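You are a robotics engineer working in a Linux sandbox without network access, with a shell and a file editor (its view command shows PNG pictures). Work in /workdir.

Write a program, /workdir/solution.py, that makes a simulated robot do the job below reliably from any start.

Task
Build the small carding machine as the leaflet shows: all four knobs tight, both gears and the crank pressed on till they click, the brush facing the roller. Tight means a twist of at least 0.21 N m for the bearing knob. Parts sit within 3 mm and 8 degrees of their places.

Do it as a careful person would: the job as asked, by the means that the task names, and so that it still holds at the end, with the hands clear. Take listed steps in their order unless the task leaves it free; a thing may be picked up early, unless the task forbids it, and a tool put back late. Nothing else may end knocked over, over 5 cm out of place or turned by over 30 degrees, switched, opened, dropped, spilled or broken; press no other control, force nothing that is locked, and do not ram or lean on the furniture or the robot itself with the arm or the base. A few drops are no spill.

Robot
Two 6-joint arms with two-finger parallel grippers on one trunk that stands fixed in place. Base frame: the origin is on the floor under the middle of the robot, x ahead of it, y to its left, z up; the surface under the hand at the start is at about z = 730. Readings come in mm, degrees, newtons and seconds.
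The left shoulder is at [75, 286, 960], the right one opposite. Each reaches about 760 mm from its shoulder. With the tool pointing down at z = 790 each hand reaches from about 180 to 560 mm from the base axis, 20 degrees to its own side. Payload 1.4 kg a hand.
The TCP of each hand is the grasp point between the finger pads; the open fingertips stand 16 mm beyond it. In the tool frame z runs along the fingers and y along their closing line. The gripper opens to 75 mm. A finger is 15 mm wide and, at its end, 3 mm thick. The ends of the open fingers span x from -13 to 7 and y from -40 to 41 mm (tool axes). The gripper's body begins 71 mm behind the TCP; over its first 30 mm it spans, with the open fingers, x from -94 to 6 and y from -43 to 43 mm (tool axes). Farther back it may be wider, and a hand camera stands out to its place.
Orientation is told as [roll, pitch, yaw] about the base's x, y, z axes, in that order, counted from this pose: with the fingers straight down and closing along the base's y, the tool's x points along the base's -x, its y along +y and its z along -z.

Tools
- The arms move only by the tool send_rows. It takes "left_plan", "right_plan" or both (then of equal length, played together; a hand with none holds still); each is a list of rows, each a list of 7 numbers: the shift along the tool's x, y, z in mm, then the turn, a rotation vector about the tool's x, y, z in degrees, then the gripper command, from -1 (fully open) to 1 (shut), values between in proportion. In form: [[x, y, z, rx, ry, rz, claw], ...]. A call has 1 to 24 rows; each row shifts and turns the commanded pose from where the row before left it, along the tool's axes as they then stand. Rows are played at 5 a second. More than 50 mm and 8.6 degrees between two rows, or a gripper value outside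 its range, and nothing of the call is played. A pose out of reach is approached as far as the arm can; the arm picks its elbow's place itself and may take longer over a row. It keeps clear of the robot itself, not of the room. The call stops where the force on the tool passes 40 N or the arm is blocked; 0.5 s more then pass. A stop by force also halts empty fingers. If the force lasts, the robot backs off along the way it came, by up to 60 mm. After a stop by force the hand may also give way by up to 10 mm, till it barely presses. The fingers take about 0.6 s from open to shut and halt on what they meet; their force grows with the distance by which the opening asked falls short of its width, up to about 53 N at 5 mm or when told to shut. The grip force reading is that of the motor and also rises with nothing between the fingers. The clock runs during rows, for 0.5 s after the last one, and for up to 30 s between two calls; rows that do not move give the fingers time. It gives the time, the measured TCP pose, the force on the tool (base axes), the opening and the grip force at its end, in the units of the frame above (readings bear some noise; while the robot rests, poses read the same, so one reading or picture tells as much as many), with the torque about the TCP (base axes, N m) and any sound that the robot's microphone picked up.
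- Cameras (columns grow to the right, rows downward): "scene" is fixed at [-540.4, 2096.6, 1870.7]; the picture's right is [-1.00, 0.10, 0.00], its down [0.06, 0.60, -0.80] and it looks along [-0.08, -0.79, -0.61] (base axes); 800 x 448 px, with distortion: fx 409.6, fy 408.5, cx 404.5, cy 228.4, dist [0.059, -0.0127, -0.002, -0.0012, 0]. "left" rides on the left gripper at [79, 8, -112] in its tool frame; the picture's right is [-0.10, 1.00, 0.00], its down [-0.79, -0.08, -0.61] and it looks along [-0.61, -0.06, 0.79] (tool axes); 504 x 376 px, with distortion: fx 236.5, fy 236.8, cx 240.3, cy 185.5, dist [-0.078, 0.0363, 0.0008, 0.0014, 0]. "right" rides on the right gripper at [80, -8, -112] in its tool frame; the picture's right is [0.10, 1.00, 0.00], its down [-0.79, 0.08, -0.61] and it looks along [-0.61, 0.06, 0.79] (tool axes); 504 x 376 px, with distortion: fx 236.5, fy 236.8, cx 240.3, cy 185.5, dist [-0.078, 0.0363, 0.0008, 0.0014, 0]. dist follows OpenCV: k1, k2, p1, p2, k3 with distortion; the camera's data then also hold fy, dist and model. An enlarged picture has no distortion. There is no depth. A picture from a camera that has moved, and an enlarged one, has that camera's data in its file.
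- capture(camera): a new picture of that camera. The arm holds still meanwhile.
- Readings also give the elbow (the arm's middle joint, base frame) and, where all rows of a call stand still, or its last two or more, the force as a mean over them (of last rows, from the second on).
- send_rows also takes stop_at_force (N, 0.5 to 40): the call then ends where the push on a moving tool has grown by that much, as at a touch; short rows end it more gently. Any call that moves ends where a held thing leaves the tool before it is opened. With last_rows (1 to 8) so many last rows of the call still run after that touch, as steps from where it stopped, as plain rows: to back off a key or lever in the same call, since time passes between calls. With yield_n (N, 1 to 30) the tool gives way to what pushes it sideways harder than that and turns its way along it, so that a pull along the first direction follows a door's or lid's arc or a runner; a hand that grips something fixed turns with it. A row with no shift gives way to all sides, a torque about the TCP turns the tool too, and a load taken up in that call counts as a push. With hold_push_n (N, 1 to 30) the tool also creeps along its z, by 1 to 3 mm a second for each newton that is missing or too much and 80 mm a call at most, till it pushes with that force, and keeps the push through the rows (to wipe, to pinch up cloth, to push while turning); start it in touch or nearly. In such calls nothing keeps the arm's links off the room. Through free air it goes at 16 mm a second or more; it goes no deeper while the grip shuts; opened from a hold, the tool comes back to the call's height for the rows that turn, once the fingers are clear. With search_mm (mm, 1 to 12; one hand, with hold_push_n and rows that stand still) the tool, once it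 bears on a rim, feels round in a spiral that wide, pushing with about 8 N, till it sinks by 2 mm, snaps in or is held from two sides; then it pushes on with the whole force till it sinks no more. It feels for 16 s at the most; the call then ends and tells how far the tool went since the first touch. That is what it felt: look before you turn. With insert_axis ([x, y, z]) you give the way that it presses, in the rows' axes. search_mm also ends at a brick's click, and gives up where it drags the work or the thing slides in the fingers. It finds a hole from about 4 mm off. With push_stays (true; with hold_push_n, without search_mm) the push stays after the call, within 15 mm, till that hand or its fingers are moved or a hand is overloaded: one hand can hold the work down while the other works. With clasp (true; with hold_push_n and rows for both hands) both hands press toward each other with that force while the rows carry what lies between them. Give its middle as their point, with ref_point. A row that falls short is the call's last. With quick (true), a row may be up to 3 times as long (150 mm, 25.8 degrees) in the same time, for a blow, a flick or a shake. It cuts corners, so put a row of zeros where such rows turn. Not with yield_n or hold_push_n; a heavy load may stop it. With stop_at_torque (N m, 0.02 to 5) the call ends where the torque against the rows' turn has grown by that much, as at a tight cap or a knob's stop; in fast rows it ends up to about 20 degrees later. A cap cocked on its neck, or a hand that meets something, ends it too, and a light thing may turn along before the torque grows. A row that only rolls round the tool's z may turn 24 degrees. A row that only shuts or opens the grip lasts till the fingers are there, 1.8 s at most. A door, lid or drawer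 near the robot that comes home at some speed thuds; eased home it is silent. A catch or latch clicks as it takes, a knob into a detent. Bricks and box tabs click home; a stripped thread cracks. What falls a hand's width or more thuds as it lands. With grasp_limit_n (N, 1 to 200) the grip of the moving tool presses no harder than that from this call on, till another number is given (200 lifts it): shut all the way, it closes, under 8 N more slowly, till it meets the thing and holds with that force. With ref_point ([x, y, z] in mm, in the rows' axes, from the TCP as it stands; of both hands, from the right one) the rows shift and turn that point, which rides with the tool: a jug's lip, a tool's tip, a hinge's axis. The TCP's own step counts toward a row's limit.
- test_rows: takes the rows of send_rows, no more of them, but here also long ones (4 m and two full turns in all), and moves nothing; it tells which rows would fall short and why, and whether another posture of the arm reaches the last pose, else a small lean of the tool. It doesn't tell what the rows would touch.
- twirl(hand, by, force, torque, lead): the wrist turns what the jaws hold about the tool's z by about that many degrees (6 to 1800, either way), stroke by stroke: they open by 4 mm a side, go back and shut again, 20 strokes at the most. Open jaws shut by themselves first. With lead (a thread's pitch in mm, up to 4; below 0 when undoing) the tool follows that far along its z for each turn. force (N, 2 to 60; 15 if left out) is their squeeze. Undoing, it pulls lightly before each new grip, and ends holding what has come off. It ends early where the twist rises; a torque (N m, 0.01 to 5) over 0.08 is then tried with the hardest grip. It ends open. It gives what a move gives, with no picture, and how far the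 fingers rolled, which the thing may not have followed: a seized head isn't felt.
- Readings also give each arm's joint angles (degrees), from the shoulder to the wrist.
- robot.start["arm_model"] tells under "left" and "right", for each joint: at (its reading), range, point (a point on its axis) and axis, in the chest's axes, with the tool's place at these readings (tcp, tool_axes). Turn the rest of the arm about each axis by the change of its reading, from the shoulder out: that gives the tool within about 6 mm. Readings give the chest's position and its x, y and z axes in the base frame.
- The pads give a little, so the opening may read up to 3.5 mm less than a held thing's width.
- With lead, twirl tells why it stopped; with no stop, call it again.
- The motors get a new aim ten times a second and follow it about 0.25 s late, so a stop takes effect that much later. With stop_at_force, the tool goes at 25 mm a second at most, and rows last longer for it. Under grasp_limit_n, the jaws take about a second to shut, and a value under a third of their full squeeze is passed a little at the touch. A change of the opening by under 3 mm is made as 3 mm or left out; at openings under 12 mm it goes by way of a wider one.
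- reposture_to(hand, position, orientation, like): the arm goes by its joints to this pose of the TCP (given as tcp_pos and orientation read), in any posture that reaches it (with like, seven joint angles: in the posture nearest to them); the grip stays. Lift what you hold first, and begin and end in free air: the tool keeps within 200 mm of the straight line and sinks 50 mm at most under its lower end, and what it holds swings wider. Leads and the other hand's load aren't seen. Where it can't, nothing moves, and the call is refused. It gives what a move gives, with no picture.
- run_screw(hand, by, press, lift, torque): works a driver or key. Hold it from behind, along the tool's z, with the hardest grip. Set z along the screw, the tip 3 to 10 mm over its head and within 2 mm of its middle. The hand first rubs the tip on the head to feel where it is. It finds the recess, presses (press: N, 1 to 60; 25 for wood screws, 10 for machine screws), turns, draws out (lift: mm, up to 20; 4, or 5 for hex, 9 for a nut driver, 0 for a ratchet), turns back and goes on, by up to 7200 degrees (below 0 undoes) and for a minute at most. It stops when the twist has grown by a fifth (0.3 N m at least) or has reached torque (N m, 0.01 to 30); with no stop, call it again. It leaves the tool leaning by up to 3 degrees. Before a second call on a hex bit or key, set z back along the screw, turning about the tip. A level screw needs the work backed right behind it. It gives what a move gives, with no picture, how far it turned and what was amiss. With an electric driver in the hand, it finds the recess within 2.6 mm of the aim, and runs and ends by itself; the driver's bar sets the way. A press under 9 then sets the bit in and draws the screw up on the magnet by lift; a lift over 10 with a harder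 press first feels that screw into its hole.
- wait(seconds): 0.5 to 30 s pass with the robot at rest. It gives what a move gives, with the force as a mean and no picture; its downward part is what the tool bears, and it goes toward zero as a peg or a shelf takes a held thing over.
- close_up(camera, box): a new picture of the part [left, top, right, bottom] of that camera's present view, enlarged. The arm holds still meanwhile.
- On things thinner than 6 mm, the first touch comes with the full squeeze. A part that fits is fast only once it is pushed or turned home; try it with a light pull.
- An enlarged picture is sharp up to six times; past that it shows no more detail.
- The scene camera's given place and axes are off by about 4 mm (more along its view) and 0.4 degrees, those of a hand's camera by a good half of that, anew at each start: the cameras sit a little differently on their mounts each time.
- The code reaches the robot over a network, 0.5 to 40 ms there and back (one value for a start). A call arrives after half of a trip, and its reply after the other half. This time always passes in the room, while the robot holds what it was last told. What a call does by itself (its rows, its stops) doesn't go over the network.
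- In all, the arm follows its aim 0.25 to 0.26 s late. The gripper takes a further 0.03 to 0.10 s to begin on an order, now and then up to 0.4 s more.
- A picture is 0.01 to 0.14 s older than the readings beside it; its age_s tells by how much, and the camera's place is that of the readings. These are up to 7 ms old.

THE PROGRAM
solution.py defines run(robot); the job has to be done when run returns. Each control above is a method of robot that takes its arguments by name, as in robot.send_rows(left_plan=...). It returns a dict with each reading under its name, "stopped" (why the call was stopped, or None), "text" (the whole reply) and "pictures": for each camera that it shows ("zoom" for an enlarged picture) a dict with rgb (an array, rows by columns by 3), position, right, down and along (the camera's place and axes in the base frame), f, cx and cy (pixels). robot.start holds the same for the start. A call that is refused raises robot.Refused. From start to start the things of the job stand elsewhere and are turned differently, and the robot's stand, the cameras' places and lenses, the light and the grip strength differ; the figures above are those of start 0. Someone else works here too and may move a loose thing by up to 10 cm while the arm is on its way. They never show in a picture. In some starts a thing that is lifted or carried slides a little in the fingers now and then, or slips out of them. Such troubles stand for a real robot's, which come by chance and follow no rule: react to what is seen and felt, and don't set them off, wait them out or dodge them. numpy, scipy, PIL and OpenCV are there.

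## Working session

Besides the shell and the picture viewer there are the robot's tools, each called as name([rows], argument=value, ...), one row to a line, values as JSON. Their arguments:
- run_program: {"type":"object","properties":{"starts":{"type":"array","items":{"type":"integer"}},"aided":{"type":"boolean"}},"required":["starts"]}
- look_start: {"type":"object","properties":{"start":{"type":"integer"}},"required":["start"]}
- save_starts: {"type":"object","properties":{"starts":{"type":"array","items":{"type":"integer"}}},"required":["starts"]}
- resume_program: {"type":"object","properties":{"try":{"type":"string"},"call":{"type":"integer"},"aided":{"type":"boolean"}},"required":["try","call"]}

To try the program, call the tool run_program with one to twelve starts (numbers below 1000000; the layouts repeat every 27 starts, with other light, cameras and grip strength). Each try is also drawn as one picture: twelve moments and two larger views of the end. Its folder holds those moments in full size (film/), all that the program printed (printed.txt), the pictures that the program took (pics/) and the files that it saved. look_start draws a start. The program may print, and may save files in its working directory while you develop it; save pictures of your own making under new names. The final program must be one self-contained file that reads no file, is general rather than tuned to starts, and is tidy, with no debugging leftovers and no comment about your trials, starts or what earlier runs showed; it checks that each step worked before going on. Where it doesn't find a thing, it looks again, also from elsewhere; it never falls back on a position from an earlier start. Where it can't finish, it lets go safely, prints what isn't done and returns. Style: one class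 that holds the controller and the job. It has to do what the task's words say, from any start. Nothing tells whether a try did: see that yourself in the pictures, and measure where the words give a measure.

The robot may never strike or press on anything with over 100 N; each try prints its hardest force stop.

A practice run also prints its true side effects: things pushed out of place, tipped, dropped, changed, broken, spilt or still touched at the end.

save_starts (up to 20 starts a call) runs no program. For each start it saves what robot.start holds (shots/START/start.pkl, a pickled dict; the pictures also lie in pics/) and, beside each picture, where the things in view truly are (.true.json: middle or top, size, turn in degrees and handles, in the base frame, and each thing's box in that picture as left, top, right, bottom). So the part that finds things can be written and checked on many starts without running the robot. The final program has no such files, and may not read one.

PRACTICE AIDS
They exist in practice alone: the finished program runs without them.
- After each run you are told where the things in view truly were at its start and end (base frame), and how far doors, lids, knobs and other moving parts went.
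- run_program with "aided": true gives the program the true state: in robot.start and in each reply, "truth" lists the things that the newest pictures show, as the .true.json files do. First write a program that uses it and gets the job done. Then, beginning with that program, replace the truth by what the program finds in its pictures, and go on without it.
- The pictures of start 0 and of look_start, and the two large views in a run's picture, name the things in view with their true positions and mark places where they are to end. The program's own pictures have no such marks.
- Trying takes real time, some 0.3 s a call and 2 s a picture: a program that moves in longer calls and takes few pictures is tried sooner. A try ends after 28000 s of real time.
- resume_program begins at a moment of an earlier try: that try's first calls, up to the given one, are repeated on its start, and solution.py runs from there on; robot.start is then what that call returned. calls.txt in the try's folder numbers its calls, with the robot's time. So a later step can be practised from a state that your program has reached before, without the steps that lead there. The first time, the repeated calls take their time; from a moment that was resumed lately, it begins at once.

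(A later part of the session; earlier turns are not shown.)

```bash
cd /workdir; cat dev/src/e_vision.py
```

```text
    # ------------------------------------------------------------ seeing

    def prepare_view(self, hand, picture):
        """A picture with its colours balanced, and a mask of what the hands cover."""
        rgb = (picture['rgb'] * self.arms[hand].gain).astype(np.float32)
        view = SimpleNamespace(hand=hand, rgb=rgb, f=picture['f'], blurred={}, on_bench=None,
                               glare=tones(GLARE * self.arms[hand].gain)[0],
                               centre=np.array([picture['cx'], picture['cy']]), size=np.array(rgb.shape[1::-1]))
        view.covered = np.zeros(rgb.shape[:2], np.uint8)
        to_camera = inverse(self.camera(hand))
        for owner in SIDE:
            pieces = [carry(to_camera @ self.where(owner), p) for p in hand_outline(self.opening(owner))]
            if owner != hand:
                centres, radii = self.arm_shape(owner, self.joints(owner))
                ring = spin(2, np.arange(0, 360, 45)) @ X
                pieces += [c + 1.1 * r * ring for c, r in zip(carry(to_camera, centres), radii) if c[2] > r > 10]
            for piece in pieces:
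                if piece[:, 2].max() > 10:
                    corners = self.project(view, np.maximum(piece, [-np.inf, -np.inf, 10]))
                    cv2.fillConvexPoly(view.covered, cv2.convexHull(corners.astype(np.int32)), 1)
        view.covered = cv2.dilate(view.covered, np.ones((5, 5), np.uint8))
        return view

    def balance(self, hand, picture):
        """Set a camera's colour gains by the green of the board."""
        tone = tones(picture['rgb'])
        green = (tone[..., 1] < 0) & (tone[..., 2] - tone[..., 1] > 0.12) & (np.abs(tone[..., 0] - 4.55) < 0.55)
        if green.mean() > 0.02:
            self.arms[hand].gain = BOARD_COLOUR / np.median(picture['rgb'][green], axis=0)

    def keep(self, view):
        """Tie a view to the bench, so that it stays of use when the arm has moved on."""
        view.on_bench = inverse(self.where(self.bench)) @ self.camera(view.hand)
        return view

    def eye(self, view):
        return self.camera(view.hand) if view.on_bench is None else self.where(self.bench) @ view.on_bench

    @staticmethod
    def project(view, points):
        return view.f * points[..., :2] / np.maximum(points[..., 2:], 1) + view.centre

    @staticmethod
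    def in_view(view, pixels):
        inside = ((pixels > 2) & (pixels < view.size - 3)).all(-1)
        column, row = np.moveaxis(np.where(inside[..., None], pixels, 0).astype(int), -1, 0)
        return inside & (view.covered[row, column] == 0)

    def first_hits(self, origin, rays, own=None, own_shapes=None, without=()):
        """How far along each ray the known things are met, and the stuff met there."""
        depth, stuff = cast(TRUNK, origin, rays).min(1), np.full(len(rays), STUFF['any'])
        ways = unit(rays)
        for thing in self.things:
            if thing.lost or any(thing is t for t in without):
                continue
            T, model = self.where(thing), thing.model
            middle = carry(T, [model.centre])[0] - origin
            near = np.flatnonzero(middle @ middle - (ways @ middle) ** 2 < model.extent @ model.extent)
            if len(near):
                enter = cast(model, (origin - T[:3, 3]) @ T[:3, :3], rays[near] @ T[:3, :3])
                if thing is own:
                    enter[np.arange(len(near)), own_shapes[near]] = np.inf
                first = enter.min(1)
                nearer = first < depth[near]
                depth[near[nearer]] = first[nearer]
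                stuff[near[nearer]] = model.stuff[enter.argmin(1)[nearer]]
        return depth, stuff

    def outline(self, view, thing, spacing):
        """Points along the edges of a thing that the view should show, about spacing pixels apart."""
        camera, T, edges = self.eye(view), self.where(thing), thing.model.edges
        relative = inverse(camera) @ T
        point = carry(relative, edges['point'])
        pixel = self.project(view, point)
        stride = np.maximum(spacing * point[:, 2] / view.f / edges['step'], 1)
        chosen = (point[:, 2] > 25) & ((edges['place'] + stride / 2) % stride < 1)
        chosen &= (np.abs(pixel - view.size / 2) < view.size).all(1)
        if not chosen.any():
            return None
        point, e = point[chosen], {name: column[chosen] for name, column in edges.items()}
        tangent, first, second = (e[name] @ relative[:3, :3].T for name in ('tangent', 'first', 'second'))
        sight = unit(point)
        outward = unit(np.cross(tangent, sight))
        outward *= np.where((outward * (first + second)).sum(1) < 0, -1, 1)[:, None]
        facing = -np.stack([(first * sight).sum(1), (second * sight).sum(1)])
        limb, flat = length(first) == 0, e['radius'] == 0
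        crease = (facing.min(0) > 0.08) & ~flat
        graze = np.where(limb, np.minimum(e['radius'] / length(point), 1), 0)[:, None]
        core, point = point, point + e['radius'][:, None] * np.where(crease[:, None], unit(first + second), outward - graze * sight)
        pixel = self.project(view, point)
        shown = (limb | flat | (facing.max(0) > 0.03)) & self.in_view(view, pixel)
        shown &= length(np.cross(tangent, sight)) > 0.15
        if not shown.any():
            return None
        core, point, tangent, outward, pixel, crease = (v[shown] for v in (core, point, tangent, outward, pixel, crease))
        e = {name: column[shown] for name, column in e.items()}
        scale = view.f / point[:, 2]
        beside = point + outward * (2 / scale + 0.2)[:, None]
        depth, behind = self.first_hits(camera[:3, 3], beside @ camera[:3, :3].T, thing, e['shape'])
        shown = (1 - depth) * length(point) < np.where(e['radius'] == 0, 0.6, 1.5) + 4 / scale
        way = unit(self.project(view, point + 0.1 * tangent) - pixel)
        normal = way[:, ::-1] * [1, -1]
        normal *= np.sign(((self.project(view, beside) - pixel) * normal).sum(1))[:, None]
        gradient = np.c_[normal, -(normal * point[:, :2]).sum(1) / point[:, 2]] * scale[:, None] @ camera[:3, :3].T
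        inner = thing.model.stuff[e['shape']]
        outer = np.where(crease, inner, behind)
        contrast = length((STUFF_TONES[inner] - STUFF_TONES[outer]).mean(1) * [1, 1.5, 1.5])
        found = dict(pixel=pixel, normal=normal, scale=scale, inner=inner, outer=outer, edge=e['edge'],
                     sharp=e['sharp'], worth=np.minimum(e['sharp'] + 0.3, 1) * np.clip(0.25 + contrast, 0, 1),
                     lever=np.c_[gradient, np.cross(carry(camera, core), gradient)])
        return SimpleNamespace(**{name: v[shown] for name, v in found.items()}) if shown.sum() > 2 else None

    @staticmethod
    def edge_profiles(view, line, step):
        """How much the picture looks like each expected edge, at 41 places across it."""
        if step not in view.blurred:
            view.blurred[step] = cv2.GaussianBlur(view.rgb, (0, 0), max(0.6 * step, 0.5))
        across = np.arange(-24, 25)[:, None] * step * line.normal[:, None]
        colours = 0
        for aside in (-1.5, 0, 1.5):
            at = (line.pixel + aside * max(step, 1) * line.normal[:, ::-1] * [1, -1])[:, None] + across
            at = at.astype(np.float32)
            colours = colours + cv2.remap(view.blurred[step], at[..., 0], at[..., 1], cv2.INTER_LINEAR,
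                                          borderMode=cv2.BORDER_REPLICATE) / 3
        fine = step < 1
        slope = length(gaussian_filter1d(np.sqrt(colours + 8), 1.7 if fine else 1, axis=1, order=1))[:, 4:-4]
        slope *= 2 if fine else 1
        reach = 4 if fine else 2
        tone = tones(colours)
        inner = np.exp(-mismatch(tone[:, 4 - reach:45 - reach], line.inner[:, None]).min(-1) / 16)
        inner[np.isin(line.inner, SHINY)[:, None] & (tone[:, 4 - reach:45 - reach, 0] > view.glare)] = 1
        outer = np.exp(-mismatch(tone[:, 4 + reach:45 + reach], line.outer[:, None]).min(-1) / 16)
        likeness = slope ** 2 / (slope ** 2 + 0.3 ** 2) * (0.1 + 0.9 * inner) * (0.3 + 0.7 * outer)
        peak = np.zeros(slope.shape, bool)
        peak[:, 1:-1] = (slope[:, 1:-1] > slope[:, :-2]) & (slope[:, 1:-1] >= slope[:, 2:])
        peak &= slope > 0.4 * maximum_filter1d(slope, 9, axis=1)
        before, after = np.roll(slope, 1, 1), np.roll(slope, -1, 1)
        between = 0.5 * (before - after) / np.minimum(before - 2 * slope + after, -1e-6)
        return likeness * peak, (np.arange(-20, 21) + np.clip(between, -0.5, 0.5)) * step

    def gather(self, views, things, spacing):
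        """The outlines of things in views, each with the pixels it moves by per entry of the state."""
        lines = []
        for view in views:
            seeing = self.camera_sensitivity(view.hand) if view.on_bench is None else self.sensitivity(self.bench)
            for thing in things:
                line = self.outline(view, thing, spacing)
                if line:
                    line.view, line.thing = view, thing
                    line.J = line.lever @ (self.sensitivity(thing) - seeing)
                    lines.append(line)
        return lines

    def rough_fit(self, lines, step, start):
        """The change of state, among those the filter finds plausible, that lays most edges on the picture's."""
        J, worth = (np.concatenate([getattr(line, name) for line in lines]) for name in ('J', 'worth'))
        likeness = np.concatenate([self.edge_profiles(line.view, line, step)[0] for line in lines])
        used = np.flatnonzero(J.any(0))
        values, vectors = np.linalg.eigh(self.cov[np.ix_(used, used)])
        root = vectors * np.sqrt(np.maximum(values, 0))
        moves = J[:, used] @ root
        power, ways = np.linalg.eigh(moves.T @ moves / len(J))
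        power, ways = np.sqrt(np.maximum(power[-10:], 1e-9)) / step, ways[:, -10:]
        moves = moves @ ways / step
        origin = ways.T @ np.linalg.lstsq(root, start[used], rcond=1e-6)[0]
        best, rows = np.zeros((1, len(power))), 41 * np.arange(len(J))
        for spread, blur in ((9, 3), (4, 2.5), (2.5, 2), (1.5, 1.5), (1, 1.2), (0.6, 1), (0.3, 1)):
            score = gaussian_filter1d(likeness, blur, axis=1, mode='constant') * 2.5 * blur
            score = np.minimum(score, 1)
            score = (score - score.mean(1, keepdims=True)) * worth[:, None]
            score[:, [0, -1]] = 0
            jitter = self.random.normal(size=(400, len(power))) * np.minimum(spread / power, 0.35 * np.sqrt(spread))
            tries = np.r_[best, best[self.random.integers(len(best), size=400)] + jitter]
            places = np.clip(np.rint(tries @ moves.T).astype(int) + 20, 0, 40)
            merit = score.ravel()[rows + places].sum(1) - 0.004 * worth.sum() * ((tries + origin) ** 2).sum(1)
            best = tries[np.argsort(-merit)[:25]]
        change = np.zeros(len(self.cov))
        change[used] = root @ ways @ best[0]
        return change

    def fine_fit(self, lines, start, widths):
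        """Least squares on the nearest edges. Gives the change of state and the information gained."""
        J, sharp, scale = (np.concatenate([getattr(line, name) for line in lines]) for name in ('J', 'sharp', 'scale'))
        likeness, place = map(np.concatenate, zip(*[self.edge_profiles(line.view, line, 0.5) for line in lines]))
        edge = np.concatenate([1000 * k + line.edge for k, line in enumerate(lines)])
        owner = edge // 1000
        change, rows, used = np.zeros(len(self.cov)), np.arange(len(J)), np.flatnonzero(J.any(0))
        flaw = (0.3 ** 2 + (0.15 * scale) ** 2) / sharp ** 2
        trust = np.ones(len(lines))
        for width in widths:
            tolerance = np.sqrt(width ** 2 + flaw)[:, None]
            fit = likeness * np.exp(-0.5 * ((place - (J @ change)[:, None]) / tolerance) ** 2)
            nearest = fit.argmax(1)
            hit = fit[rows, nearest]
            for k, line in enumerate(lines):
                found = np.minimum(hit[owner == k] / 0.5, 1)
                line.mass, line.hits = line.worth.sum(), line.worth @ found
                line.evidence = (line.worth / (1 + np.bincount(line.edge)[line.edge] / 8)) @ (found - 0.4)
                trust[k] = np.clip((line.hits / line.mass - 0.25) / 0.2, 0.02, 1)
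            hit = np.minimum(hit / 0.5, 1) ** 2 * trust[owner]
            weight = hit / (0.5 ** 2 + (1 + np.bincount(edge, hit)[edge] / 3) * flaw)
            weighted = J[:, used].T * weight
            information = weighted @ J[:, used]
            pull = weighted @ place[rows, nearest] + information @ start[used]
            gain = self.cov[:, used] @ np.linalg.inv(np.eye(len(used)) + information @ self.cov[np.ix_(used, used)])
            change = gain @ pull - start
        return change, gain @ information @ self.cov[used]

    def unsink(self, things):
        """Raise loose parts that a fit has sunk into the board or the bench."""
        for thing in things:
            if thing.kind in LOOSE and thing.parent is self.bench:
                x, y, z = carry(thing.local, thing.model.cloud).T
                sunk = (np.where((np.abs(x) < 161) & (np.abs(y) < 436), 0, -9) - z).max()
                thing.local = shifted(thing.local, max(sunk - 1.5, 0) * Z)

    def match(self, views, things):
        """Fit things to views together. Gives the share of their edges that was found, and how many were due."""
        lines = self.gather(views, things, 12)
        if not lines:
            return 0.0, 0.0
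        J = np.concatenate([line.J for line in lines])
        spread = np.percentile(np.sqrt(((J @ self.cov) * J).sum(1)), 80)
        total = np.zeros(len(self.cov))
        steps = [s for s in (8, 4, 2, 1) if spread > 3.5 * s] + [0.5] * int(spread > 1.5)
        for step in steps:
            change = self.rough_fit(lines, step, total)
            self.correct(change)
            self.unsink(things)
            total += change
            lines = self.gather(views, things, 9) or lines
        for widths in ((2.5, 2, 1.5), (1.5, 1, 1)):
            lines = self.gather(views, things, 5) or lines
            change, learned = self.fine_fit(lines, total, widths)
            self.correct(change)
            self.unsink(things)
            total += change
        self.cov = self.cov - (learned + learned.T) / 2
        for thing in things:
            own = [line for line in lines if line.thing is thing]
            thing.mass = sum(line.mass for line in own)
            thing.support = sum(line.hits for line in own) / max(thing.mass, 1e-9)
            thing.evidence = sum(line.evidence for line in own)
            eyes = [self.eye(line.view)[:3, 3] for line in own if line.hits > max(LIKELY * line.mass, 5)]
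            sights = unit(np.reshape(eyes, (-1, 3)) - self.where(thing)[:3, 3])
            thing.parallax = length(np.cross(sights[:, None], sights)).max(initial=0)
        mass = sum(line.mass for line in lines)
        return sum(line.hits for line in lines) / mass, mass

    def doubt(self, thing):
        """How far (mm) a thing's outline may be off on its parent."""
        variance = np.diag(self.cov)[thing.slot]
        return np.sqrt(variance[:3].sum() + variance[3:].sum() * np.radians(length(thing.model.extent)) ** 2 / 3)

    def with_riders(self, thing):
        """A thing, and the parts that are mounted on it."""
        return [thing] + [place.part for place in self.seats if place.part and place.part.parent is thing]

    @staticmethod
    def enough(thing):
        return FAINT if isinstance(thing.parent, str) else LIKELY

    def attempt(self, views, things, least):
        """Match things to views, and keep the outcome only if its support is at least so high."""
        before = self.snapshot()
        support, mass = self.match(views, things)
        if support < least or mass < 5:
            self.restore(before)
        return support, mass

    def absorb(self, views):
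        """Update all beliefs by new views: first on what is well known, then thing by thing."""
        present = [t for t in self.things if not t.lost]
        for thing in present:
            thing.support = thing.mass = 0.0
        vague = [self.with_riders(t) for t in present
                 if isinstance(t.parent, str) or t.parent is not None and self.doubt(t) > 3]
        firm = [t for t in present if not any(t is other for group in vague for other in group)]
        before = self.snapshot()
        support, mass = self.attempt(views, firm, LIKELY)
        if support < FOUND and mass > 60:
            usual = self.snapshot()
            self.restore(before)
            for hand in {view.hand for view in views}:
                self.mistrust(hand)
            if self.match(views, firm)[0] < max(support + 0.05, LIKELY):
                self.restore(usual)
        for group in vague:
            self.attempt(views, group, self.enough(group[0]))

    def confirm(self, thing, views, doubt, **how):
        """Whether views bear out where a thing is thought to be, give or take a doubt that is widened if need be."""
        start, trials = self.snapshot(), []
        for times, handicap in ((1, 0), (4, 0.08), (8, 0.1)):
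            self.restore(start)
            self.loosen(thing, times * np.array(doubt), **how)
            if times > 1 and isinstance(thing.parent, str):
                self.mistrust(thing.parent)
            self.absorb(views)
            if thing.support - handicap > 0.52 or thing.mass < 12 and not trials:
                return True
            trials.append((thing.support - handicap, thing.support, self.snapshot()))
        _, thing.support, state = max(trials, key=lambda trial: trial[0])
        self.restore(state)
        return thing.support > self.enough(thing)
```

```bash
cd /workdir; cat dev/src/f_finding.py
```

```text
    # ------------------------------------------------------------ finding

    def surprise(self, view, without=()):
        """On a coarse raster: the depth of what is known, and how much better each stuff explains the colour."""
        tone = tones(cv2.resize(view.rgb, tuple(view.size // 4), interpolation=cv2.INTER_AREA))
        rows, columns = np.indices(tone.shape[:2])
        pixels = np.stack([columns, rows], -1).reshape(-1, 2) * 4 + 1.5
        camera = self.eye(view)
        rays = np.c_[(pixels - view.centre) / view.f, np.ones(len(pixels))] @ camera[:3, :3].T
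        depth, expected = (v.reshape(rows.shape) for v in self.first_hits(camera[:3, 3], rays, without=without))
        likely = np.exp(-mismatch(tone[..., None, :], slice(None)) / 2) / STUFF_SPREAD.prod(2)
        likely = likely.transpose(2, 3, 0, 1)
        likely[SHINY, 0] += 0.2 / STUFF_SPREAD[SHINY].prod(2)[..., None] * (tone[..., 0] > view.glare)
        likely = likely + 0.1 * likely[:, ::-1] + 0.5 * likely[STUFF['any']].max(0) + 0.2
        known = [likely[k].max(0) * cv2.dilate(np.uint8(expected == k), np.ones((3, 3))) for k in np.unique(expected)]
        ratio = np.clip(np.log(likely / np.max(known, 0)), -3, 3) * self.in_view(view, pixels).reshape(rows.shape)
        ratio = np.where((expected == STUFF['any']) & np.isfinite(depth), np.minimum(ratio, 0), ratio)
        return SimpleNamespace(view=view, camera=camera, rays=rays, depth=depth, ratio=ratio)

    def colour_score(self, model, poses, maps):
        """How well a model's skin at each pose explains colours that nothing known explains; 1 is a full view."""
        skin, score = model.skin, np.zeros(len(poses))
        shaded = (poses[:, 2, :3] @ skin.normal.T < 0.6).astype(int)
        for m in maps:
            relative = inverse(m.camera) @ poses
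            middle = carry(relative, [model.centre])[:, 0]
            reach = m.view.size / 2 + (m.view.f * length(model.extent) / np.maximum(middle[:, 2:], 1))
            near = np.flatnonzero((np.abs(self.project(m.view, middle) - m.view.size / 2) < reach).all(1))
            point = carry(relative[near], skin.point)
            cell = np.floor(self.project(m.view, point) / 4).astype(int)
            inside = ((cell >= 0) & (cell < m.view.size // 4)).all(-1) & (point[..., 2] > 20)
            column, row = np.moveaxis(cell * inside[..., None], -1, 0)
            facing = -(skin.normal @ np.swapaxes(relative[near, :3, :3], 1, 2) * unit(point)).sum(-1)
            shown = inside & (facing > 0) & (point[..., 2] < m.depth[row, column] + 8)
            score[near] += (m.ratio[skin.stuff, shaded[near], row, column] * facing * shown) @ skin.area
        return score / (0.75 * skin.area.sum())

    def heights(self):
        """A function that sets poses down on the bare bench or, where piled, on whatever is known to lie there."""
        bench = self.where(self.bench)
        x, y = grid(np.arange(-260, 400, 5.0), np.arange(-640, 700, 5.0))
        top = carry(bench, [1e5 * Z])[0]
        depth = self.first_hits(top, carry(bench, np.c_[x, y, 0 * x]) - top)[0]
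        bare = np.where((np.abs(x) < 165) & (np.abs(y) < 440), 0.0, -9)
        levels = np.stack([bare, np.clip((1 - depth) * 1e5, -9, 140)]).reshape(2, 132, -1)
        levels[1] = cv2.erode(levels[1], np.ones((2, 2)))

        def set_down(model, poses, piled):
            points = carry(inverse(bench) @ poses, model.hull[::len(model.hull) // 120 + 1])
            i, j = np.moveaxis(np.clip(np.rint((points[..., :2] + [260, 640]) / 5), 0, [131, 267]).astype(int), -1, 0)
            return shifted(poses, (levels[piled[:, None], i, j] - points[..., 2]).max(1)[:, None] * Z)
        return set_down

    def evolve(self, poses, tags, score, jitter, settle, apart):
        """Improve poses by random changes that shrink, keeping several distinct ones alive. Best first."""
        for scale in (1, 1, 0.8, 0.6, 0.45, 0.3, 0.2, 0.12, 0):
            poses = settle(poses, tags)
            merit, kept = score(poses), []
            order = np.argsort(-merit)
            while len(order) and len(kept) < 12 + 40 * scale:
                kept.append(order[0])
                order = order[length(difference(poses[order[:1]], poses[order]) / apart) > 1.1 - 0.6 * scale]
            parents = np.r_[kept, self.random.choice(kept, int(500 * (scale > 0)))].astype(int)
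            change = self.random.normal(size=(len(parents), 6)) * jitter * scale * (np.arange(len(parents)) >= len(kept))[:, None]
            poses, tags = nudged(poses[parents], change), tags[parents]
        return poses, merit[kept]

    def candidates(self, model, views, near=None, tried=()):
        """Poses at which a thing that has come to rest might lie, by its colours, with their scores.

        The search favours the place near, if one is given, and passes over the poses in tried.
        """
        maps, set_down = [self.surprise(view) for view in views], self.heights()
        level = self.where(self.bench)[2, 3] + np.sort(model.extent)[0]
        common = np.bincount(model.skin.stuff, model.skin.area, len(STUFFS)) > 0.25 * model.skin.area.sum()
        seeds, weights = [], []
        for m in maps:
            ahead = np.minimum((level - m.camera[2, 3]) / np.minimum(m.rays[:, 2], -1e-3), m.depth.ravel())
            width = int(35 * m.view.f / np.median(ahead)) + 1  # what is alike over 140 mm is no part
            m.ratio -= np.maximum(uniform_filter(m.ratio, (1, 1, width, width), mode='nearest'), 0)
            seeds.append(m.camera[:3, 3] + ahead[:, None] * m.rays)
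            weights.append(np.maximum(cv2.blur(m.ratio[common].max((0, 1)), (2, 2)).ravel(), 0) ** 2 * (ahead / m.view.f) ** 2)
        seeds, weights = np.concatenate(seeds), np.concatenate(weights)
        spot = carry(inverse(self.where(self.bench)), seeds)
        weights = weights * (np.abs(spot[:, 0] - 40) < 260) * (np.abs(spot[:, 1]) < 620)
        weights *= 1 if near is None else np.exp(-(length(seeds - near) / 150) ** 2)
        for T in tried:
            weights *= distance(model, carry(inverse(T), seeds)) > 20
        if not weights.any():
            return [], []
        count, hull = 4000, ConvexHull(model.hull)
        corners = model.hull[hull.simplices]
        area = length(np.cross(corners[:, 1] - corners[:, 0], corners[:, 2] - corners[:, 0]))
        down = hull.equations[self.random.choice(len(area), count, p=area / area.sum()), :3]
        R = spin(2, self.random.uniform(0, 360, count)) @ turning(
            unit(np.cross(down, -Z) + 1e-6 * X) * np.degrees(np.arccos(np.clip(-down[:, 2:], -1, 1))))
        R[::3] = Rotation.random(len(R[::3]), self.random).as_matrix()
        anchors = model.centre + 0.4 * model.extent * self.random.uniform(-1, 1, (count, 3))
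        places = seeds[self.random.choice(len(seeds), count, p=weights / weights.sum())]
        poses, centred = pose(places + (R @ (model.centre - anchors)[..., None])[..., 0], R), pose(-model.centre)
        size = length(model.extent)
        tilt, yaw = np.minimum(12, 300 / size), np.minimum(25, 700 / size)
        found, merit = self.evolve(
            poses, (self.random.uniform(size=count) < 0.25).astype(int),
            lambda T: self.colour_score(model, T @ centred, maps) - 0.004 * (T[:, 2, 3] - level),
            np.array([3 + size / 12] * 3 + [tilt, tilt, yaw]),
            lambda T, piled: set_down(model, T @ centred, piled) @ inverse(centred), np.array([8 + size / 6] * 3 + [70] * 3))
        return found @ centred, merit

    def try_pose(self, thing, T, views, doubt):
        """Fit a thing to views from a guess. Gives the evidence for it, its support and the state reached."""
        before = self.snapshot()
        self.believe(thing, thing.parent, inverse(self.where(thing.parent)) @ T, doubt)
        thing.support = thing.evidence = thing.parallax = 0.0
        self.match(views, self.with_riders(thing))
        trial = SimpleNamespace(evidence=thing.evidence + self.notch_evidence(thing, self.where(thing), views),
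                                support=thing.support, parallax=thing.parallax, pose=self.where(thing), state=self.snapshot())
        self.restore(before)
        return trial

    def notch_evidence(self, thing, T, views):
        """How far the places where a bar at pose T has its notches stand out more than the plain wood beside them."""
        notches, total = thing.model.notches, 0.0
        for view in views if notches else ():
            camera = self.eye(view)
            points = carry(T, notches.point + np.array([0, -12, 12, -24, 24])[:, None, None] * Y)
            rays, seen = points[:3] - camera[:3, 3], carry(inverse(camera), points)
            pixels = self.project(view, seen)
            free = self.first_hits(camera[:3, 3], rays.reshape(-1, 3), without=[thing])[0].reshape(3, -1) > 1
            shown = (free & self.in_view(view, pixels[:3])).all(0)
            facing = -(notches.normal @ T[:3, :3].T * unit(rays[0])).sum(1)
            smooth = cv2.GaussianBlur(view.rgb, (0, 0), 1)
            tone = tones(cv2.remap(smooth, np.float32(pixels), None, cv2.INTER_LINEAR)) * [1, 1.5, 1.5]
            contrast = length(tone[1:3] - tone[0]).min(0) - length(tone[3:] - tone[1:3]).min(0)
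            weight = np.clip(facing * view.f / np.maximum(seen[0, :, 2], 1) - 0.25, 0, 1) * shown
            total += weight @ (np.clip(contrast / 0.12, 0, 1) - 0.25)
        return total

    def best_guise(self, thing, trial, views):
        """The best of a fit and of the fits of the thing's other guises at the same place, and by what margin."""
        pivot = thing.model.pivot
        others = [self.try_pose(thing, trial.pose @ pose(pivot, R) @ pose(-pivot), views, [1.5, 1.5, 1, 3, 3, 1])
                  for R in thing.model.guises[1:]]
        trials = [trial] + others
        merit = np.array([t.evidence + 0.5 * t.pose[2, 2] for t in trials])
        if thing.left_at:
            upward = (self.where(thing.left_at[0]) @ thing.left_at[1])[2, :3]
            merit += [8 * (t.pose[2, :3] @ upward > 0.9) for t in trials]
        thing.margin = merit.max() - np.sort(np.r_[-np.inf, merit])[-2]
        return trials[merit.argmax()]

    def find(self, thing, views, near=None):
        """Search kept views for a loose thing: by its colours, where it was last, and where a hand left it."""
        model, tried, trials = thing.model, [], []
        guesses = [] if thing.lost else [(self.where(thing), 0.3)]
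        if thing.left_at:
            guesses.append((self.where(thing.left_at[0]) @ thing.left_at[1], 0.3))
        thing.lost, thing.parent = True, self.bench
        for most in (5, 10, 15):
            poses, scores = self.candidates(model, views, near, tried)
            for T, score in zip(poses, scores):
                if score > max(0.15, 0.4 * scores[0]) and len(tried) < most and all(
                        distance(model, carry(inverse(other) @ T, model.hull)).max() > 7 for other in tried):
                    tried.append(T)
                    guesses.append((T, score))
            for T, score in guesses:
                trial = self.try_pose(thing, T, views, [4, 4, 1.5, 7, 7, min(10, 400 / length(model.extent))])
                trials += [(trial.evidence + 3 * score, trial)] if trial.support > FOUND and trial.evidence > 0 else []
            if trials or not guesses:
                break
            guesses = []
        best = self.best_guise(thing, max(trials, key=lambda item: item[0])[1], views) if trials else None
        thing.lost = best is None or best.support < FOUND or best.evidence < 1.5
        if not thing.lost:
            self.restore(best.state)
            self.loosen(thing, [1, 1, 0.5, 1, 1, 0.5])
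            thing.support = best.support
        return not thing.lost

    def find_bench(self, views):
        """Find the board by its colours, then let its edges and those of the things on it set the arms right."""
        maps = [self.surprise(view) for view in views]
        marks = [(MODELS['bench'], np.eye(4), 4)] + [(t.model, t.local, 1) for t in (self.frame, self.named('large gear')[0])]
        x, y, yaw = grid(np.arange(300, 720, 40), np.arange(-320, 400, 40), np.arange(-24, 25, 8))
        poses, _ = self.evolve(pose(np.c_[x, y, 0 * x + BOARD_HEIGHT], spin(2, yaw)), 0 * x,
                               lambda T: sum(share * self.colour_score(m, T @ local, maps) for m, local, share in marks),
                               np.array([20, 20, 0, 0, 0, 3]), lambda T, _: T, np.array([40] * 3 + [8] * 3))
        start = self.snapshot()
        for T in poses:
            self.bench.local = T
            for thing in self.things:
                thing.lost = False
            if all(self.match([view], self.things)[0] > LIKELY for view in views):
                return True
            self.restore(start)
        for thing in self.things:
            thing.lost = True
        return False

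    def find_frame(self):
        """Look at the frame with both cameras and fit it anew, since it may have been moved. Gives the views."""
        frame, views = self.frame, []
        points = carry(self.where(frame), frame.model.centre + (frame.model.extent + [40, 0, 0]) * CUBE * [1, 1, 0.5])
        last, slide = self.where(frame), np.array([1, 1, 0, 0, 0, 0.35])
        for hand in 2 * self.hands_for(points):
            if len(views) < 2:
                self.believe(frame, self.bench, frame.local, 4 * slide)
                with contextlib.suppress(Trouble):
                    views.append(self.look_at(hand, points, (300, 380, 460), self.with_riders(frame), [v.sight for v in views]))
        if not views:
            raise Trouble('there is no place to see the frame from')
        maps = [self.surprise(view, without=self.with_riders(frame)) for view in views]
        poses, _ = self.evolve(nudged(last, 40 * slide * self.random.normal(size=(600, 6))), np.zeros(600),
                               lambda T: self.colour_score(frame.model, T, maps), 10 * slide, lambda T, _: T,
                               np.array([15] * 3 + [6] * 3))
        trials = [self.try_pose(frame, T, views, 4 * slide + 0.03) for T in [last, self.where(frame), *poses[:4]]]
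        self.restore(max(trials, key=lambda trial: trial.evidence).state)
        self.loosen(frame, BUDGE)
        frame.checked = True
        return views

    def hands_for(self, points):
        """The free hands, the one nearest to the points first."""
        return sorted((hand for hand in SIDE if not self.arms[hand].load),
                      key=lambda hand: length(points.mean(0) - SHOULDER * [1, SIDE[hand], 1]))

    def survey(self):
        """Look over the whole bench, each round from other sides, till nothing is missing."""
        x, y = grid([-115, -40, 40, 115], [-135, -45, 45, 135])
        tiles = [(a, side * b) for side in (1, -1) for a, b in ((-90, 130), (130, 130), (130, 390), (-90, 390))]
        views, sights = [], {tile: [] for tile in tiles}
        for _ in range(3):
            for tile in tiles:
                points = carry(self.where(self.bench), np.c_[x + tile[0], y + tile[1], 0 * x + 10])
                for hand in self.hands_for(points):
                    with contextlib.suppress(Trouble):
                        views.append(self.look_at(hand, points, (330, 400, 480), unlike=sights[tile]))
                        sights[tile].append(views[-1].sight)
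                        break
            for thing in self.things:
                if thing.lost:
                    thing.checked = False
                    self.find(thing, views)
            if not any(thing.lost for thing in self.things):
                return

    def look_twice(self, thing, cloud, views, wide=False):
        """Add views, from two new sides, of the points where a part is thought to lie or, if wide, of what is round them."""
        points, ranges = np.r_[cloud, cloud.mean(0) + 30 * CUBE], length(thing.model.extent) + np.array([150, 200, 270])
        if wide:
            points, ranges = np.r_[cloud.mean(0)[:2], self.where(self.bench)[2, 3] + 15] + 130 * CUBE * [1, 1, 0], (330, 400)
        for _ in range(2):
            views.append(self.look_at(self.hands_for(points)[0], points, ranges, [thing], [view.sight for view in views]))
        return views

    def inspect(self, thing, views):
        """Look for a part from close by, then round that place, then on the whole bench."""
        cloud = carry(self.where(thing), thing.model.cloud)
        for wide in (False, True):
            if self.find(thing, self.look_twice(thing, cloud, views, wide), cloud.mean(0)):
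                thing.checked = not wide and thing.margin > 8
                return
        self.survey()
        if thing.lost:
            raise Trouble(f'the {thing.kind} is not to be seen')

    def make_sure(self, thing):
        """Inspect a part till it has been seen from close by, and it is clear which way up it lies."""
        views = []
        for _ in range(3):
            if not thing.checked and not isinstance(thing.parent, str):
                self.inspect(thing, views)

    def named(self, kind):
        return [thing for thing in self.things if thing.kind == kind]
```

```bash
cd /workdir; cat dev/src/g_motion.py
```

```text
    # ------------------------------------------------------------ keeping clear

    def arm_shape(self, hand, q, opening=None):
        """Centres (..., n, 3) and radii of spheres that fill a hand and its arm."""
        local = hand_centres(self.opening(hand) if opening is None else opening)
        links, radii = arm_spheres(hand, q)
        centres = np.concatenate([carry(self.tool_at(hand, q), local), carry(self.base_error(hand), links)], -2)
        return centres, np.r_[HAND_SPHERES[:, 3], radii]

    def gaps(self, centres, radii, without=(), beyond=30.0):
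        """The least distance from each set of spheres (m, n, 3) to the things on the bench."""
        points, radii = centres.reshape(-1, 3), np.broadcast_to(radii, centres.shape[:-1]).ravel()
        gap = np.full(len(points), beyond)
        for thing in self.things:
            if thing.lost or any(thing is t for t in without):
                continue
            model = thing.model
            local = carry(inverse(self.where(thing)), points)
            near = (np.abs(local - model.centre) - model.extent).max(1) < radii + beyond
            for size in (radii <= 13, radii > 13):
                chosen = np.flatnonzero(near & size)
                if len(chosen):
                    found = distance(model, local[chosen], beyond + radii[chosen].max()) - radii[chosen]
                    gap[chosen] = np.minimum(gap[chosen], found)
        return gap.reshape(centres.shape[:-1]).min(-1)

    @staticmethod
    def arms_gap(centres, radii, other_centres, other_radii):
        """The least distance from each set of spheres (m, n, 3) to one other set."""
        gap = (cdist(centres.reshape(-1, 3), other_centres) - other_radii).min(1, initial=np.inf)
        return (gap.reshape(centres.shape[:-1]) - radii).min(-1)

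    def read_shape(self, hand, q, opening=None, effort=0.0):
        """Like arm_shape, but where the robot takes the arm to be, which is what it guards itself by."""
        q = self.as_read(hand, q) + effort
        links, radii = arm_spheres(hand, q)
        centres = carry(forward(hand, q)[0], hand_centres(self.opening(hand) if opening is None else opening))
        return np.concatenate([centres, links], -2), np.r_[HAND_SPHERES[:, 3], radii]

    def own_gap(self, hand, q, opening):
        """The room between a hand and the robot itself, both as it truly stands and as the robot reads it."""
        both = np.array([q, self.as_read(hand, q)])
        links, radii = arm_spheres(hand, both)
        bulk = HAND_SPHERES[:, 3] > 9
        centres = np.concatenate([carry(forward(hand, both)[0], hand_centres(opening)[..., bulk, :]), links[..., :1, :]], -2)
        sizes = np.r_[HAND_SPHERES[bulk, 3], radii[0]]
        trunk = distance(TRUNK, centres.reshape(-1, 3)).reshape(centres.shape[:-1]) - sizes
        upper_arm = length(centres[0, :, -21:-1, None] - links[0, :, None, -3:]) - sizes[-21:-1, None] - radii[-3:]
        return np.minimum(trunk.min((0, 2)), upper_arm.min((1, 2)))

    def clearance(self, hand, q, opening=None, without=(), with_load=False, mind_other=False, beyond=30.0):
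        """The room left round an arm at each of the joint angles q (m, 6)."""
        load, opening = self.arms[hand].load, self.opening(hand) if opening is None else opening
        centres, radii = self.arm_shape(hand, q, opening)
        gap = self.own_gap(hand, q, opening)
        if load and with_load:
            cloud = carry(self.tool_at(hand, q) @ load.local, load.model.cloud)
            gap = np.minimum(gap, distance(TRUNK, cloud.reshape(-1, 3)).reshape(len(q), -1).min(1))
            centres, radii = np.concatenate([centres, cloud], 1), np.pad(radii, (0, cloud.shape[1]))
        skipped = [*without, load] + ([] if mind_other else [self.arms[OTHER[hand]].load])
        gap = np.minimum(gap, self.gaps(centres, radii, skipped, beyond))
        if mind_other:
            other = self.arm_shape(OTHER[hand], self.joints(OTHER[hand]))
            near = (length(other[0][:, None] - centres.reshape(-1, 3)[::7]).min(1) < 170) & (other[1] > 4)
            gap = np.minimum(gap, self.arms_gap(centres, radii, other[0][near], other[1][near]) - 10)
        return gap

    def lead_out(self, hand, q):
        """The nearest joint angles, a straight move up or back from q, that leave arm and load good room."""
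        T, steps = self.tool_at(hand, q), np.arange(0, 130, 8.0)
        ways = unit(np.array([Z, -T[:3, 2], Z - T[:3, 2], -X, Z - X, Z + Y, Z - Y]))
        lines, room = self.joints_for(hand, shifted(T, steps[:, None] * ways[:, None]))
        gap = self.clearance(hand, lines.reshape(-1, 6), with_load=True, mind_other=True, beyond=25).reshape(room.shape)
        narrowest = np.minimum.accumulate(np.where((room > 2) | (steps == 0), gap, -np.inf), 1)
        merit = np.minimum(gap, 24) - 0.04 * steps - 5 * np.maximum(min(gap[0, 0] - 0.7, 9) - narrowest, 0)
        return lines.reshape(-1, 6)[np.where(narrowest > min(gap[0, 0] - 0.7, 0), merit, -np.inf).argmax()]

    def route(self, hand, start, goal, margin):
        """Joint angles to pass on the way to goal, such that arm and load keep a margin; None if there are none."""
        ends = forward(hand, [start, goal])[0]
        end_gaps = self.clearance(hand, np.array([start, goal]), with_load=True, mind_other=True)
        stops = [start, goal, self.rest_joints(hand)]
        for T, rise, back in itertools.product(ends, (35, 80, 140, 210), (0, 0.6, 1.5)):
            inward = unit((SHOULDER * [1, SIDE[hand], 1] - T[:3, 3]) * [1, 1, 0])
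            q, room = backward(hand, shifted(T, rise * (Z + back * inward)))
            stops += [q] if room > 2 else []
        for T, back in itertools.product(ends, (40, 90)):
            q, room = backward(hand, T @ pose(-back * Z))
            stops += [q] if room > 2 else []
        for share in self.random.uniform(size=20):
            q = start + share * (goal - start) + self.random.normal(size=6) * 18 - [0, 20, 0, 0, 0, 0]
            stops += [q] if backward(hand, forward(hand, q)[0])[1] > 10 and q[2] > 25 else []
        stops = np.array(stops)
        roomy = self.clearance(hand, stops, with_load=True, mind_other=True) > margin
        vias = [k for k in range(2, len(stops)) if roomy[k]]
        cost = length((stops[:, None] - stops) * [1.5, 1.5, 1.2, 0.8, 0.8, 0.5]) + 8
        ways = [(0, *via, 1) for count in (0, 1, 2) for via in itertools.permutations(vias, count)]
        ways += [(0, a, 2, b, 1) for a, b in itertools.permutations(vias[1:], 2) if roomy[2]]
        ways.sort(key=lambda way: cost[way[:-1], way[1:]].sum())
        free = {}

        def passable(a, b):
            if (a, b) not in free:
                q = np.linspace(stops[a], stops[b], int(cost[a, b] / 2.5) + 2)
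                tools = forward(hand, q)[0]
                need = np.full(len(q), margin)
                for end, gap in zip(ends, end_gaps):
                    need = np.minimum(need, gap - 1 + 0.15 * length(tools[:, :3, 3] - end[:3, 3]))
                free[a, b] = (self.clearance(hand, q, with_load=True, mind_other=True, beyond=margin + 1) > need).all()
            return free[a, b]

        for way in ways:
            legs = list(zip(way, way[1:]))
            if len(free) < 150 and all(free.get(leg, True) for leg in legs) and all(passable(*leg) for leg in legs):
                return stops[list(way)]
        return None

    @staticmethod
    def rest_joints(hand):
        return backward(hand, pose([270, SIDE[hand] * 320, 1010], spin(1, -15) @ DOWN))[0]

    # ------------------------------------------------------------ moving

    def as_read(self, hand, q):
        """The joint readings at which the arm truly stands at q."""
        return q - self.joint_error(hand, q - self.joint_error(hand, q))

    def misreading(self, hand, tools):
        """How far from each of some true tool poses the robot reads the tool. Where that is far, its moves get stopped."""
        return length((forward(hand, self.as_read(hand, self.joints_for(hand, tools)[0]))[0] - tools)[:, :3, 3])

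    def effort(self, hand, force, point, q=None):
        """By how much the soft joints must be aimed beyond where they stand to exert a force at a point."""
        _, points, axes = forward(hand, self.joints(hand) if q is None else q)
        return (np.cross(point[..., None, :] - points, force) * axes).sum(-1) / 1000 * (1 / STIFFNESS + USUAL_FLEX)

    def burden(self, hand, q):
        """The effort that bears the weight of the hand's load."""
        load = self.arms[hand].load
        return self.effort(hand, WEIGHTS[load.kind] * Z, (self.tool_at(hand, q) @ load.local)[..., :3, 3], q) if load else 0.0

    def aim_for(self, hand, q):
        """The joint angles to command for the arm to truly stand at q."""
        return self.as_read(hand, q) + self.burden(hand, q) + self.arms[hand].sag

    def aimed(self, hand):
        """The true pose that the tool would have if nothing held it back."""
        q = backward(hand, self.arms[hand].aim)[0] - self.arms[hand].sag
        q = q + self.joint_error(hand, q)
        return self.tool_at(hand, q - self.burden(hand, q))

    @staticmethod
    def in_rows(poses, pace):
        """The poses after the first, with more put in where a step is too long for one row."""
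        rows = []
        for start, change in zip(poses, difference(np.array(poses[:-1]), np.array(poses[1:]))):
            count = int(max(length(change[:3]) / 48, length(change[3:]) / 8.3) / pace) + 1
            rows.append(nudged(start, np.outer(np.arange(1, count + 1) / count, change)))
        return np.concatenate(rows)

    def send(self, runs, **options):
        """Command a run of poses for each hand in runs, all in one call. Gives why it was stopped, if it was."""
        for hand, aims in runs.items():
            steps = inverse(np.concatenate([[self.arms[hand].aim], aims[:-1]])) @ aims
            turns = Rotation.from_matrix(steps[:, :3, :3]).as_rotvec(degrees=True)
            rows = np.c_[steps[:, :3, 3], turns, np.full(len(steps), self.arms[hand].claw)]
            options[hand + '_plan'] = rows.round(4).tolist()
        try:
            self.take_reading(self.robot.send_rows(**options))
        except self.robot.Refused as refusal:
            raise Trouble(f'a move was refused: {refusal}') from refusal
        for hand, aims in runs.items():
            self.arms[hand].aim = self.read_pose(hand) if self.reading['stopped'] else aims[-1]
        return self.reading['stopped']

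    def play(self, hand, aims, opening=None, again=True, **options):
        """Set the fingers, then command a run of poses. Gives False where a twist or the arm's reach ended it."""
        arm, asked = self.arms[hand], aims
        if opening is not None:
            arm.claw, aims = float(np.clip(1 - 2 * opening / FULL_OPENING, -1, 1)), [arm.aim, *aims]
        aims = self.in_rows([arm.aim, *aims], 3 if options.get('quick') else 1)
        for first in range(0, len(aims), 24):
            chunk = np.concatenate([[arm.aim], aims[first:first + 24]])
            stopped = self.send({hand: chunk[1:]}, **options)
            if stopped:
                if again and not first and re.search('row 1 .*blocked', stopped):
                    return self.play(hand, asked, opening, False, **options)
                if 'torque grew' not in stopped and (len(asked) or 'blocked' not in stopped):
                    raise Trouble(stopped.split(';')[0])
                return False
            short = re.search(r'out of reach.*?row (\d+).*?short by ([\d.]+) mm and ([\d.]+) deg', self.reading['text'])
            if short:
                row = int(short[1])
                back = difference(chunk[row], chunk[row - 1])
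                sizes = length(back.reshape(2, 3))
                share = sizes @ [float(short[2]), float(short[3])] / max(sizes @ sizes, 1e-9)
                arm.aim = nudged(chunk[row], min(share, 1) * back)
                return False
        return True

    def follow(self, hand, stops, pace):
        """Go through true joint angles in straight joint moves, easing in and out.

        A stop leaves the robot's own aim only roughly known, so it is set right by where the arm comes to rest.
        """
        arm, expected = self.arms[hand], forward(hand, self.as_read(hand, stops[-1]))[0]
        arm.sag = np.zeros(6)
        stops = [backward(hand, arm.aim)[0]] + [self.aim_for(hand, q) for q in stops]
        q = np.concatenate([np.linspace(a, b, 40, endpoint=False) for a, b in zip(stops, stops[1:])] + [stops[-1:]])
        tools = forward(hand, q)[0]
        steps = difference(tools[:-1], tools[1:])
        effort = np.maximum.reduce([length(steps[:, :3]) / 36, length(steps[:, 3:]) / 7.5,
                                    np.abs(np.diff(q, axis=0)).max(1) / 8]) / pace
        done = np.r_[0, np.cumsum(effort + 1e-9)]
        speeds = np.ones(int(done[-1]) + 3)
        speeds[[0, -2, -1]] = 0.5, 0.5, 0.2
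        marks = np.cumsum(speeds) / speeds.sum() * done[-1]
        if not self.play(hand, forward(hand, np.array([np.interp(marks, done, joint) for joint in q.T]).T)[0]):
            return False
        miss = difference(expected, self.read_pose(hand))
        arm.aim = nudged(arm.aim, np.interp(length(miss * [1, 1, 1, 4, 4, 4]), (6, 14), (0.12, 0.9)) * miss)
        return True

    def travel(self, hand, goal):
        """Like go_to, but the other arm makes room if it has to."""
        alone, together = (self.clearance(hand, goal[None], with_load=True, mind_other=minded)[0] for minded in (False, True))
        if together < min(alone, 25) and not self.arms[OTHER[hand]].load:
            self.rest(OTHER[hand])
        try:
            self.go_to(hand, goal)
        except Trouble:
            if self.reading['stopped'] or self.arms[OTHER[hand]].load:
                raise
            self.rest(OTHER[hand])
            self.go_to(hand, goal)

    def get_clear(self, hand):
        """Draw a hand out of a tight place in a straight line, and make sure that it has come."""
        start = self.joints(hand)
        clear = self.lead_out(hand, start)
        if np.abs(clear - start).max() > 0.3:
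            moved = self.glide(hand, self.tool_at(hand, clear), 14)
            if not moved or length((self.aimed(hand) - self.where(hand))[:3, 3]) > 35:
                self.ease(hand, self.where(hand))
                raise Trouble(f'the {hand} hand does not come clear')
        return clear

    def go_to(self, hand, goal):
        """Go to true joint angles by a clear way, with a straight run where start or end is tight."""
        ends = self.get_clear(hand), self.lead_out(hand, goal)
        for margin, pace in ((22, 1), (11, 0.4)):
            stops = self.route(hand, *ends, margin)
            if stops is not None:
                break
        else:
            raise Trouble(f'there is no clear way for the {hand} arm')
        arrived = self.follow(hand, stops[1:], pace)
        if not (arrived and (np.abs(stops[-1] - goal).max() < 0.3 or self.glide(hand, self.tool_at(hand, goal), 10))):
            raise Trouble(f'the {hand} arm was stopped on its way')

    def rest(self, hand):
        if np.abs(self.joints(hand) - self.rest_joints(hand)).max() > 4:
            self.go_to(hand, self.rest_joints(hand))

    def trace(self, hand, tools, efforts=0.0, **options):
        """Lead the tool through true poses that lie close together; efforts are added to the joints' aims."""
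        q = self.aim_for(hand, self.joints_for(hand, tools)[0]) + efforts
        if q[-1, 2] < 20:
            raise Trouble(f'the {hand} arm would be stretched too far')
        return self.play(hand, forward(hand, q)[0], **options)

    def glide(self, hand, goal, step=8.0, **options):
        """Move the tool along a straight line."""
        start = self.aimed(hand)
        change = difference(start, goal)
        count = int(max(length(change[:3]), 2 * length(change[3:])) / step) + 1
        return self.trace(hand, nudged(start, np.outer(np.arange(1, count + 1) / count, change)), **options)

    def ease(self, hand, goal):
        """Take the aim straight through the joints to a pose near the tool, which lets any push fade."""
        start = backward(hand, self.arms[hand].aim)[0]
        end = self.aim_for(hand, self.joints_for(hand, goal)[0])
        count = int(np.abs(end - start).max() / 2) + 2
        self.play(hand, forward(hand, np.linspace(start, end, count + 1)[1:])[0])

    def settle(self, hand, goal, spots, tolerance, way=Z, lead=()):
        """Correct the aim till spots that ride on the tool stand within tolerance; along way counts less.

        With lead, the tool first creeps in from those distances along way, so that no joint has to turn back.
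        """
        arm, sag, excess = self.arms[hand], self.arms[hand].sag, 1
        for short in [*lead] + [0] * (7 - len(lead) // 2):
            aim = shifted(goal, short * way)
            if length(difference(self.aimed(hand), aim)) > 0.2 and not self.glide(hand, aim):
                raise Trouble(f'the {hand} hand was stopped')
            here = self.where(hand)
            miss = carry(here, spots) - carry(aim, spots)
            excused = (0.75 if lead else 0.6) * np.outer(miss @ way, way)
            if not short and length(miss - excused).max() < tolerance:
                return
            if excess > 1 and length(miss).max() > 4:
                arm.sag = sag
                self.ease(hand, here)
                raise Trouble(f'the {hand} hand is held back')
            wanted, reached = self.joints_for(hand, np.array([shifted(aim, excused.mean(0) * bool(lead)), here]))[0]
            arm.sag = arm.sag + 0.75 * (wanted - reached)
            pull = difference(*forward(hand, [reached, reached + arm.sag])[0])
            excess = max(1, np.abs(arm.sag).max() / 7, length(pull * [1, 1, 1, 3, 3, 3]) / 17)
            arm.sag /= excess

    def fingers(self, hand, opening):
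        self.play(hand, [], opening)

    def ready(self, hand, opening):
        """Set the empty fingers for their next task, once they are clear of what they last stood round."""
        self.get_clear(hand)
        before = self.opening(hand)
        self.fingers(hand, opening)
        if self.opening(hand) > opening + 5:
            self.fingers(hand, before)
            raise Trouble(f'something is between the fingers of the {hand} hand')

    def snap(self, hand, points=None, least=90):
        """A view from a hand's camera, enlarged to just hold the given points."""
        lens = self.arms[hand].lens
        size = np.array(lens['rgb'].shape[1::-1])
        low, high = np.zeros(2), size
        if points is not None:
            seen = carry(inverse(self.camera(hand)), points)
            pixels = lens['f'] * seen[:, :2] / np.maximum(seen[:, 2:], 20) + [lens['cx'], lens['cy']]
            pixels = np.clip(pixels, 0, size)
            half = size / 2 * np.clip(((np.ptp(pixels, axis=0) + 24) / size).max(), least / size[0], 1)
            middle = np.clip((pixels.min(0) + pixels.max(0)) / 2, half, size - half)
            low, high = middle - half, middle + half
        picture = self.robot.close_up(camera=hand, box=[int(round(v)) for v in (*low, *high)])['pictures']['zoom']
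        if self.bench.lost:
            self.balance(hand, picture)
        return self.prepare_view(hand, picture)

    def viewpoints(self, hand, points, ranges, through=(), unlike=(), faces=Z):
        """Joint angles from which the hand's camera sees the points, the best first.

        The things in through hide nothing. Lines of sight like those in unlike are avoided, and so are
        those that graze a plane with the normal faces.
        """
        arm, target = self.arms[hand], points.mean(0)
        away, bearing, slant, roll = grid(ranges, np.arange(0, 360, 20), (12, 27, 42, 57, 72), (-60, -30, 0, 30, 60))
        R = spin(2, bearing) @ spin(1, -slant) @ DOWN @ spin(2, roll) @ spin(1, 17)
        sight = R @ spin(1, -17) @ Z
        q, room = self.joints_for(hand, pose(target - away[:, None] * sight - R @ arm.mount[:3, 3], R))
        cameras = self.tool_at(hand, q) @ arm.mount
        seen = carry(inverse(cameras), points)
        across, down = seen[..., 0] / seen[..., 2], seen[..., 1] / seen[..., 2]
        framed = (np.abs(across) < 1) & (down > -0.77) & (down < -0.12)
        cost = away / 250 + slant / 90 + length(q - self.joints(hand)) / 120
        cost += 5 * np.exp(-(sight @ faces / 0.35) ** 2)
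        for earlier in unlike:
            cost += 2 * np.exp(-(length(sight - earlier) / 0.5) ** 2)
        chosen = np.flatnonzero((room > 20) & (cameras[:, 0, 3] > 150))
        chosen = chosen[np.argsort((cost - 4 * framed.mean(1))[chosen])[:150]]
        if len(chosen):
            chosen = chosen[self.clearance(hand, q[chosen], with_load=True, mind_other=True) > 25][:50]
        centres, radii = self.arm_shape(OTHER[hand], self.joints(OTHER[hand]))
        for k in chosen:
            origin = cameras[k, :3, 3]
            rays = points - origin
            along = np.clip((centres - origin) @ rays.T / (rays ** 2).sum(1), 0, 1)
            free = (length(origin + along[..., None] * rays - centres[:, None]) > radii[:, None]).all(0)
            free &= self.first_hits(origin, rays, without=through)[0] > 1 - 3 / length(rays)
            cost[k] -= 5 * (framed[k] & free).mean()
        return q[chosen[np.argsort(cost[chosen])]]

    def look_at(self, hand, points, ranges, through=(), unlike=()):
        """Bring a hand's camera to a good place and take in a view of the points."""
        places = self.viewpoints(hand, points, ranges, through, unlike)
        if len(places) < 20 and not self.arms[OTHER[hand]].load:
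            self.rest(OTHER[hand])
            places = self.viewpoints(hand, points, ranges, through, unlike)
        for q in places[:6]:
            try:
                self.travel(hand, q)
            except Trouble:
                continue
            view = self.snap(hand, points)
            self.absorb([view])
            view.sight = unit(points.mean(0) - self.camera(hand)[:3, 3])
            return self.keep(view)
        raise Trouble(f'the {hand} camera has no place to look from')
```

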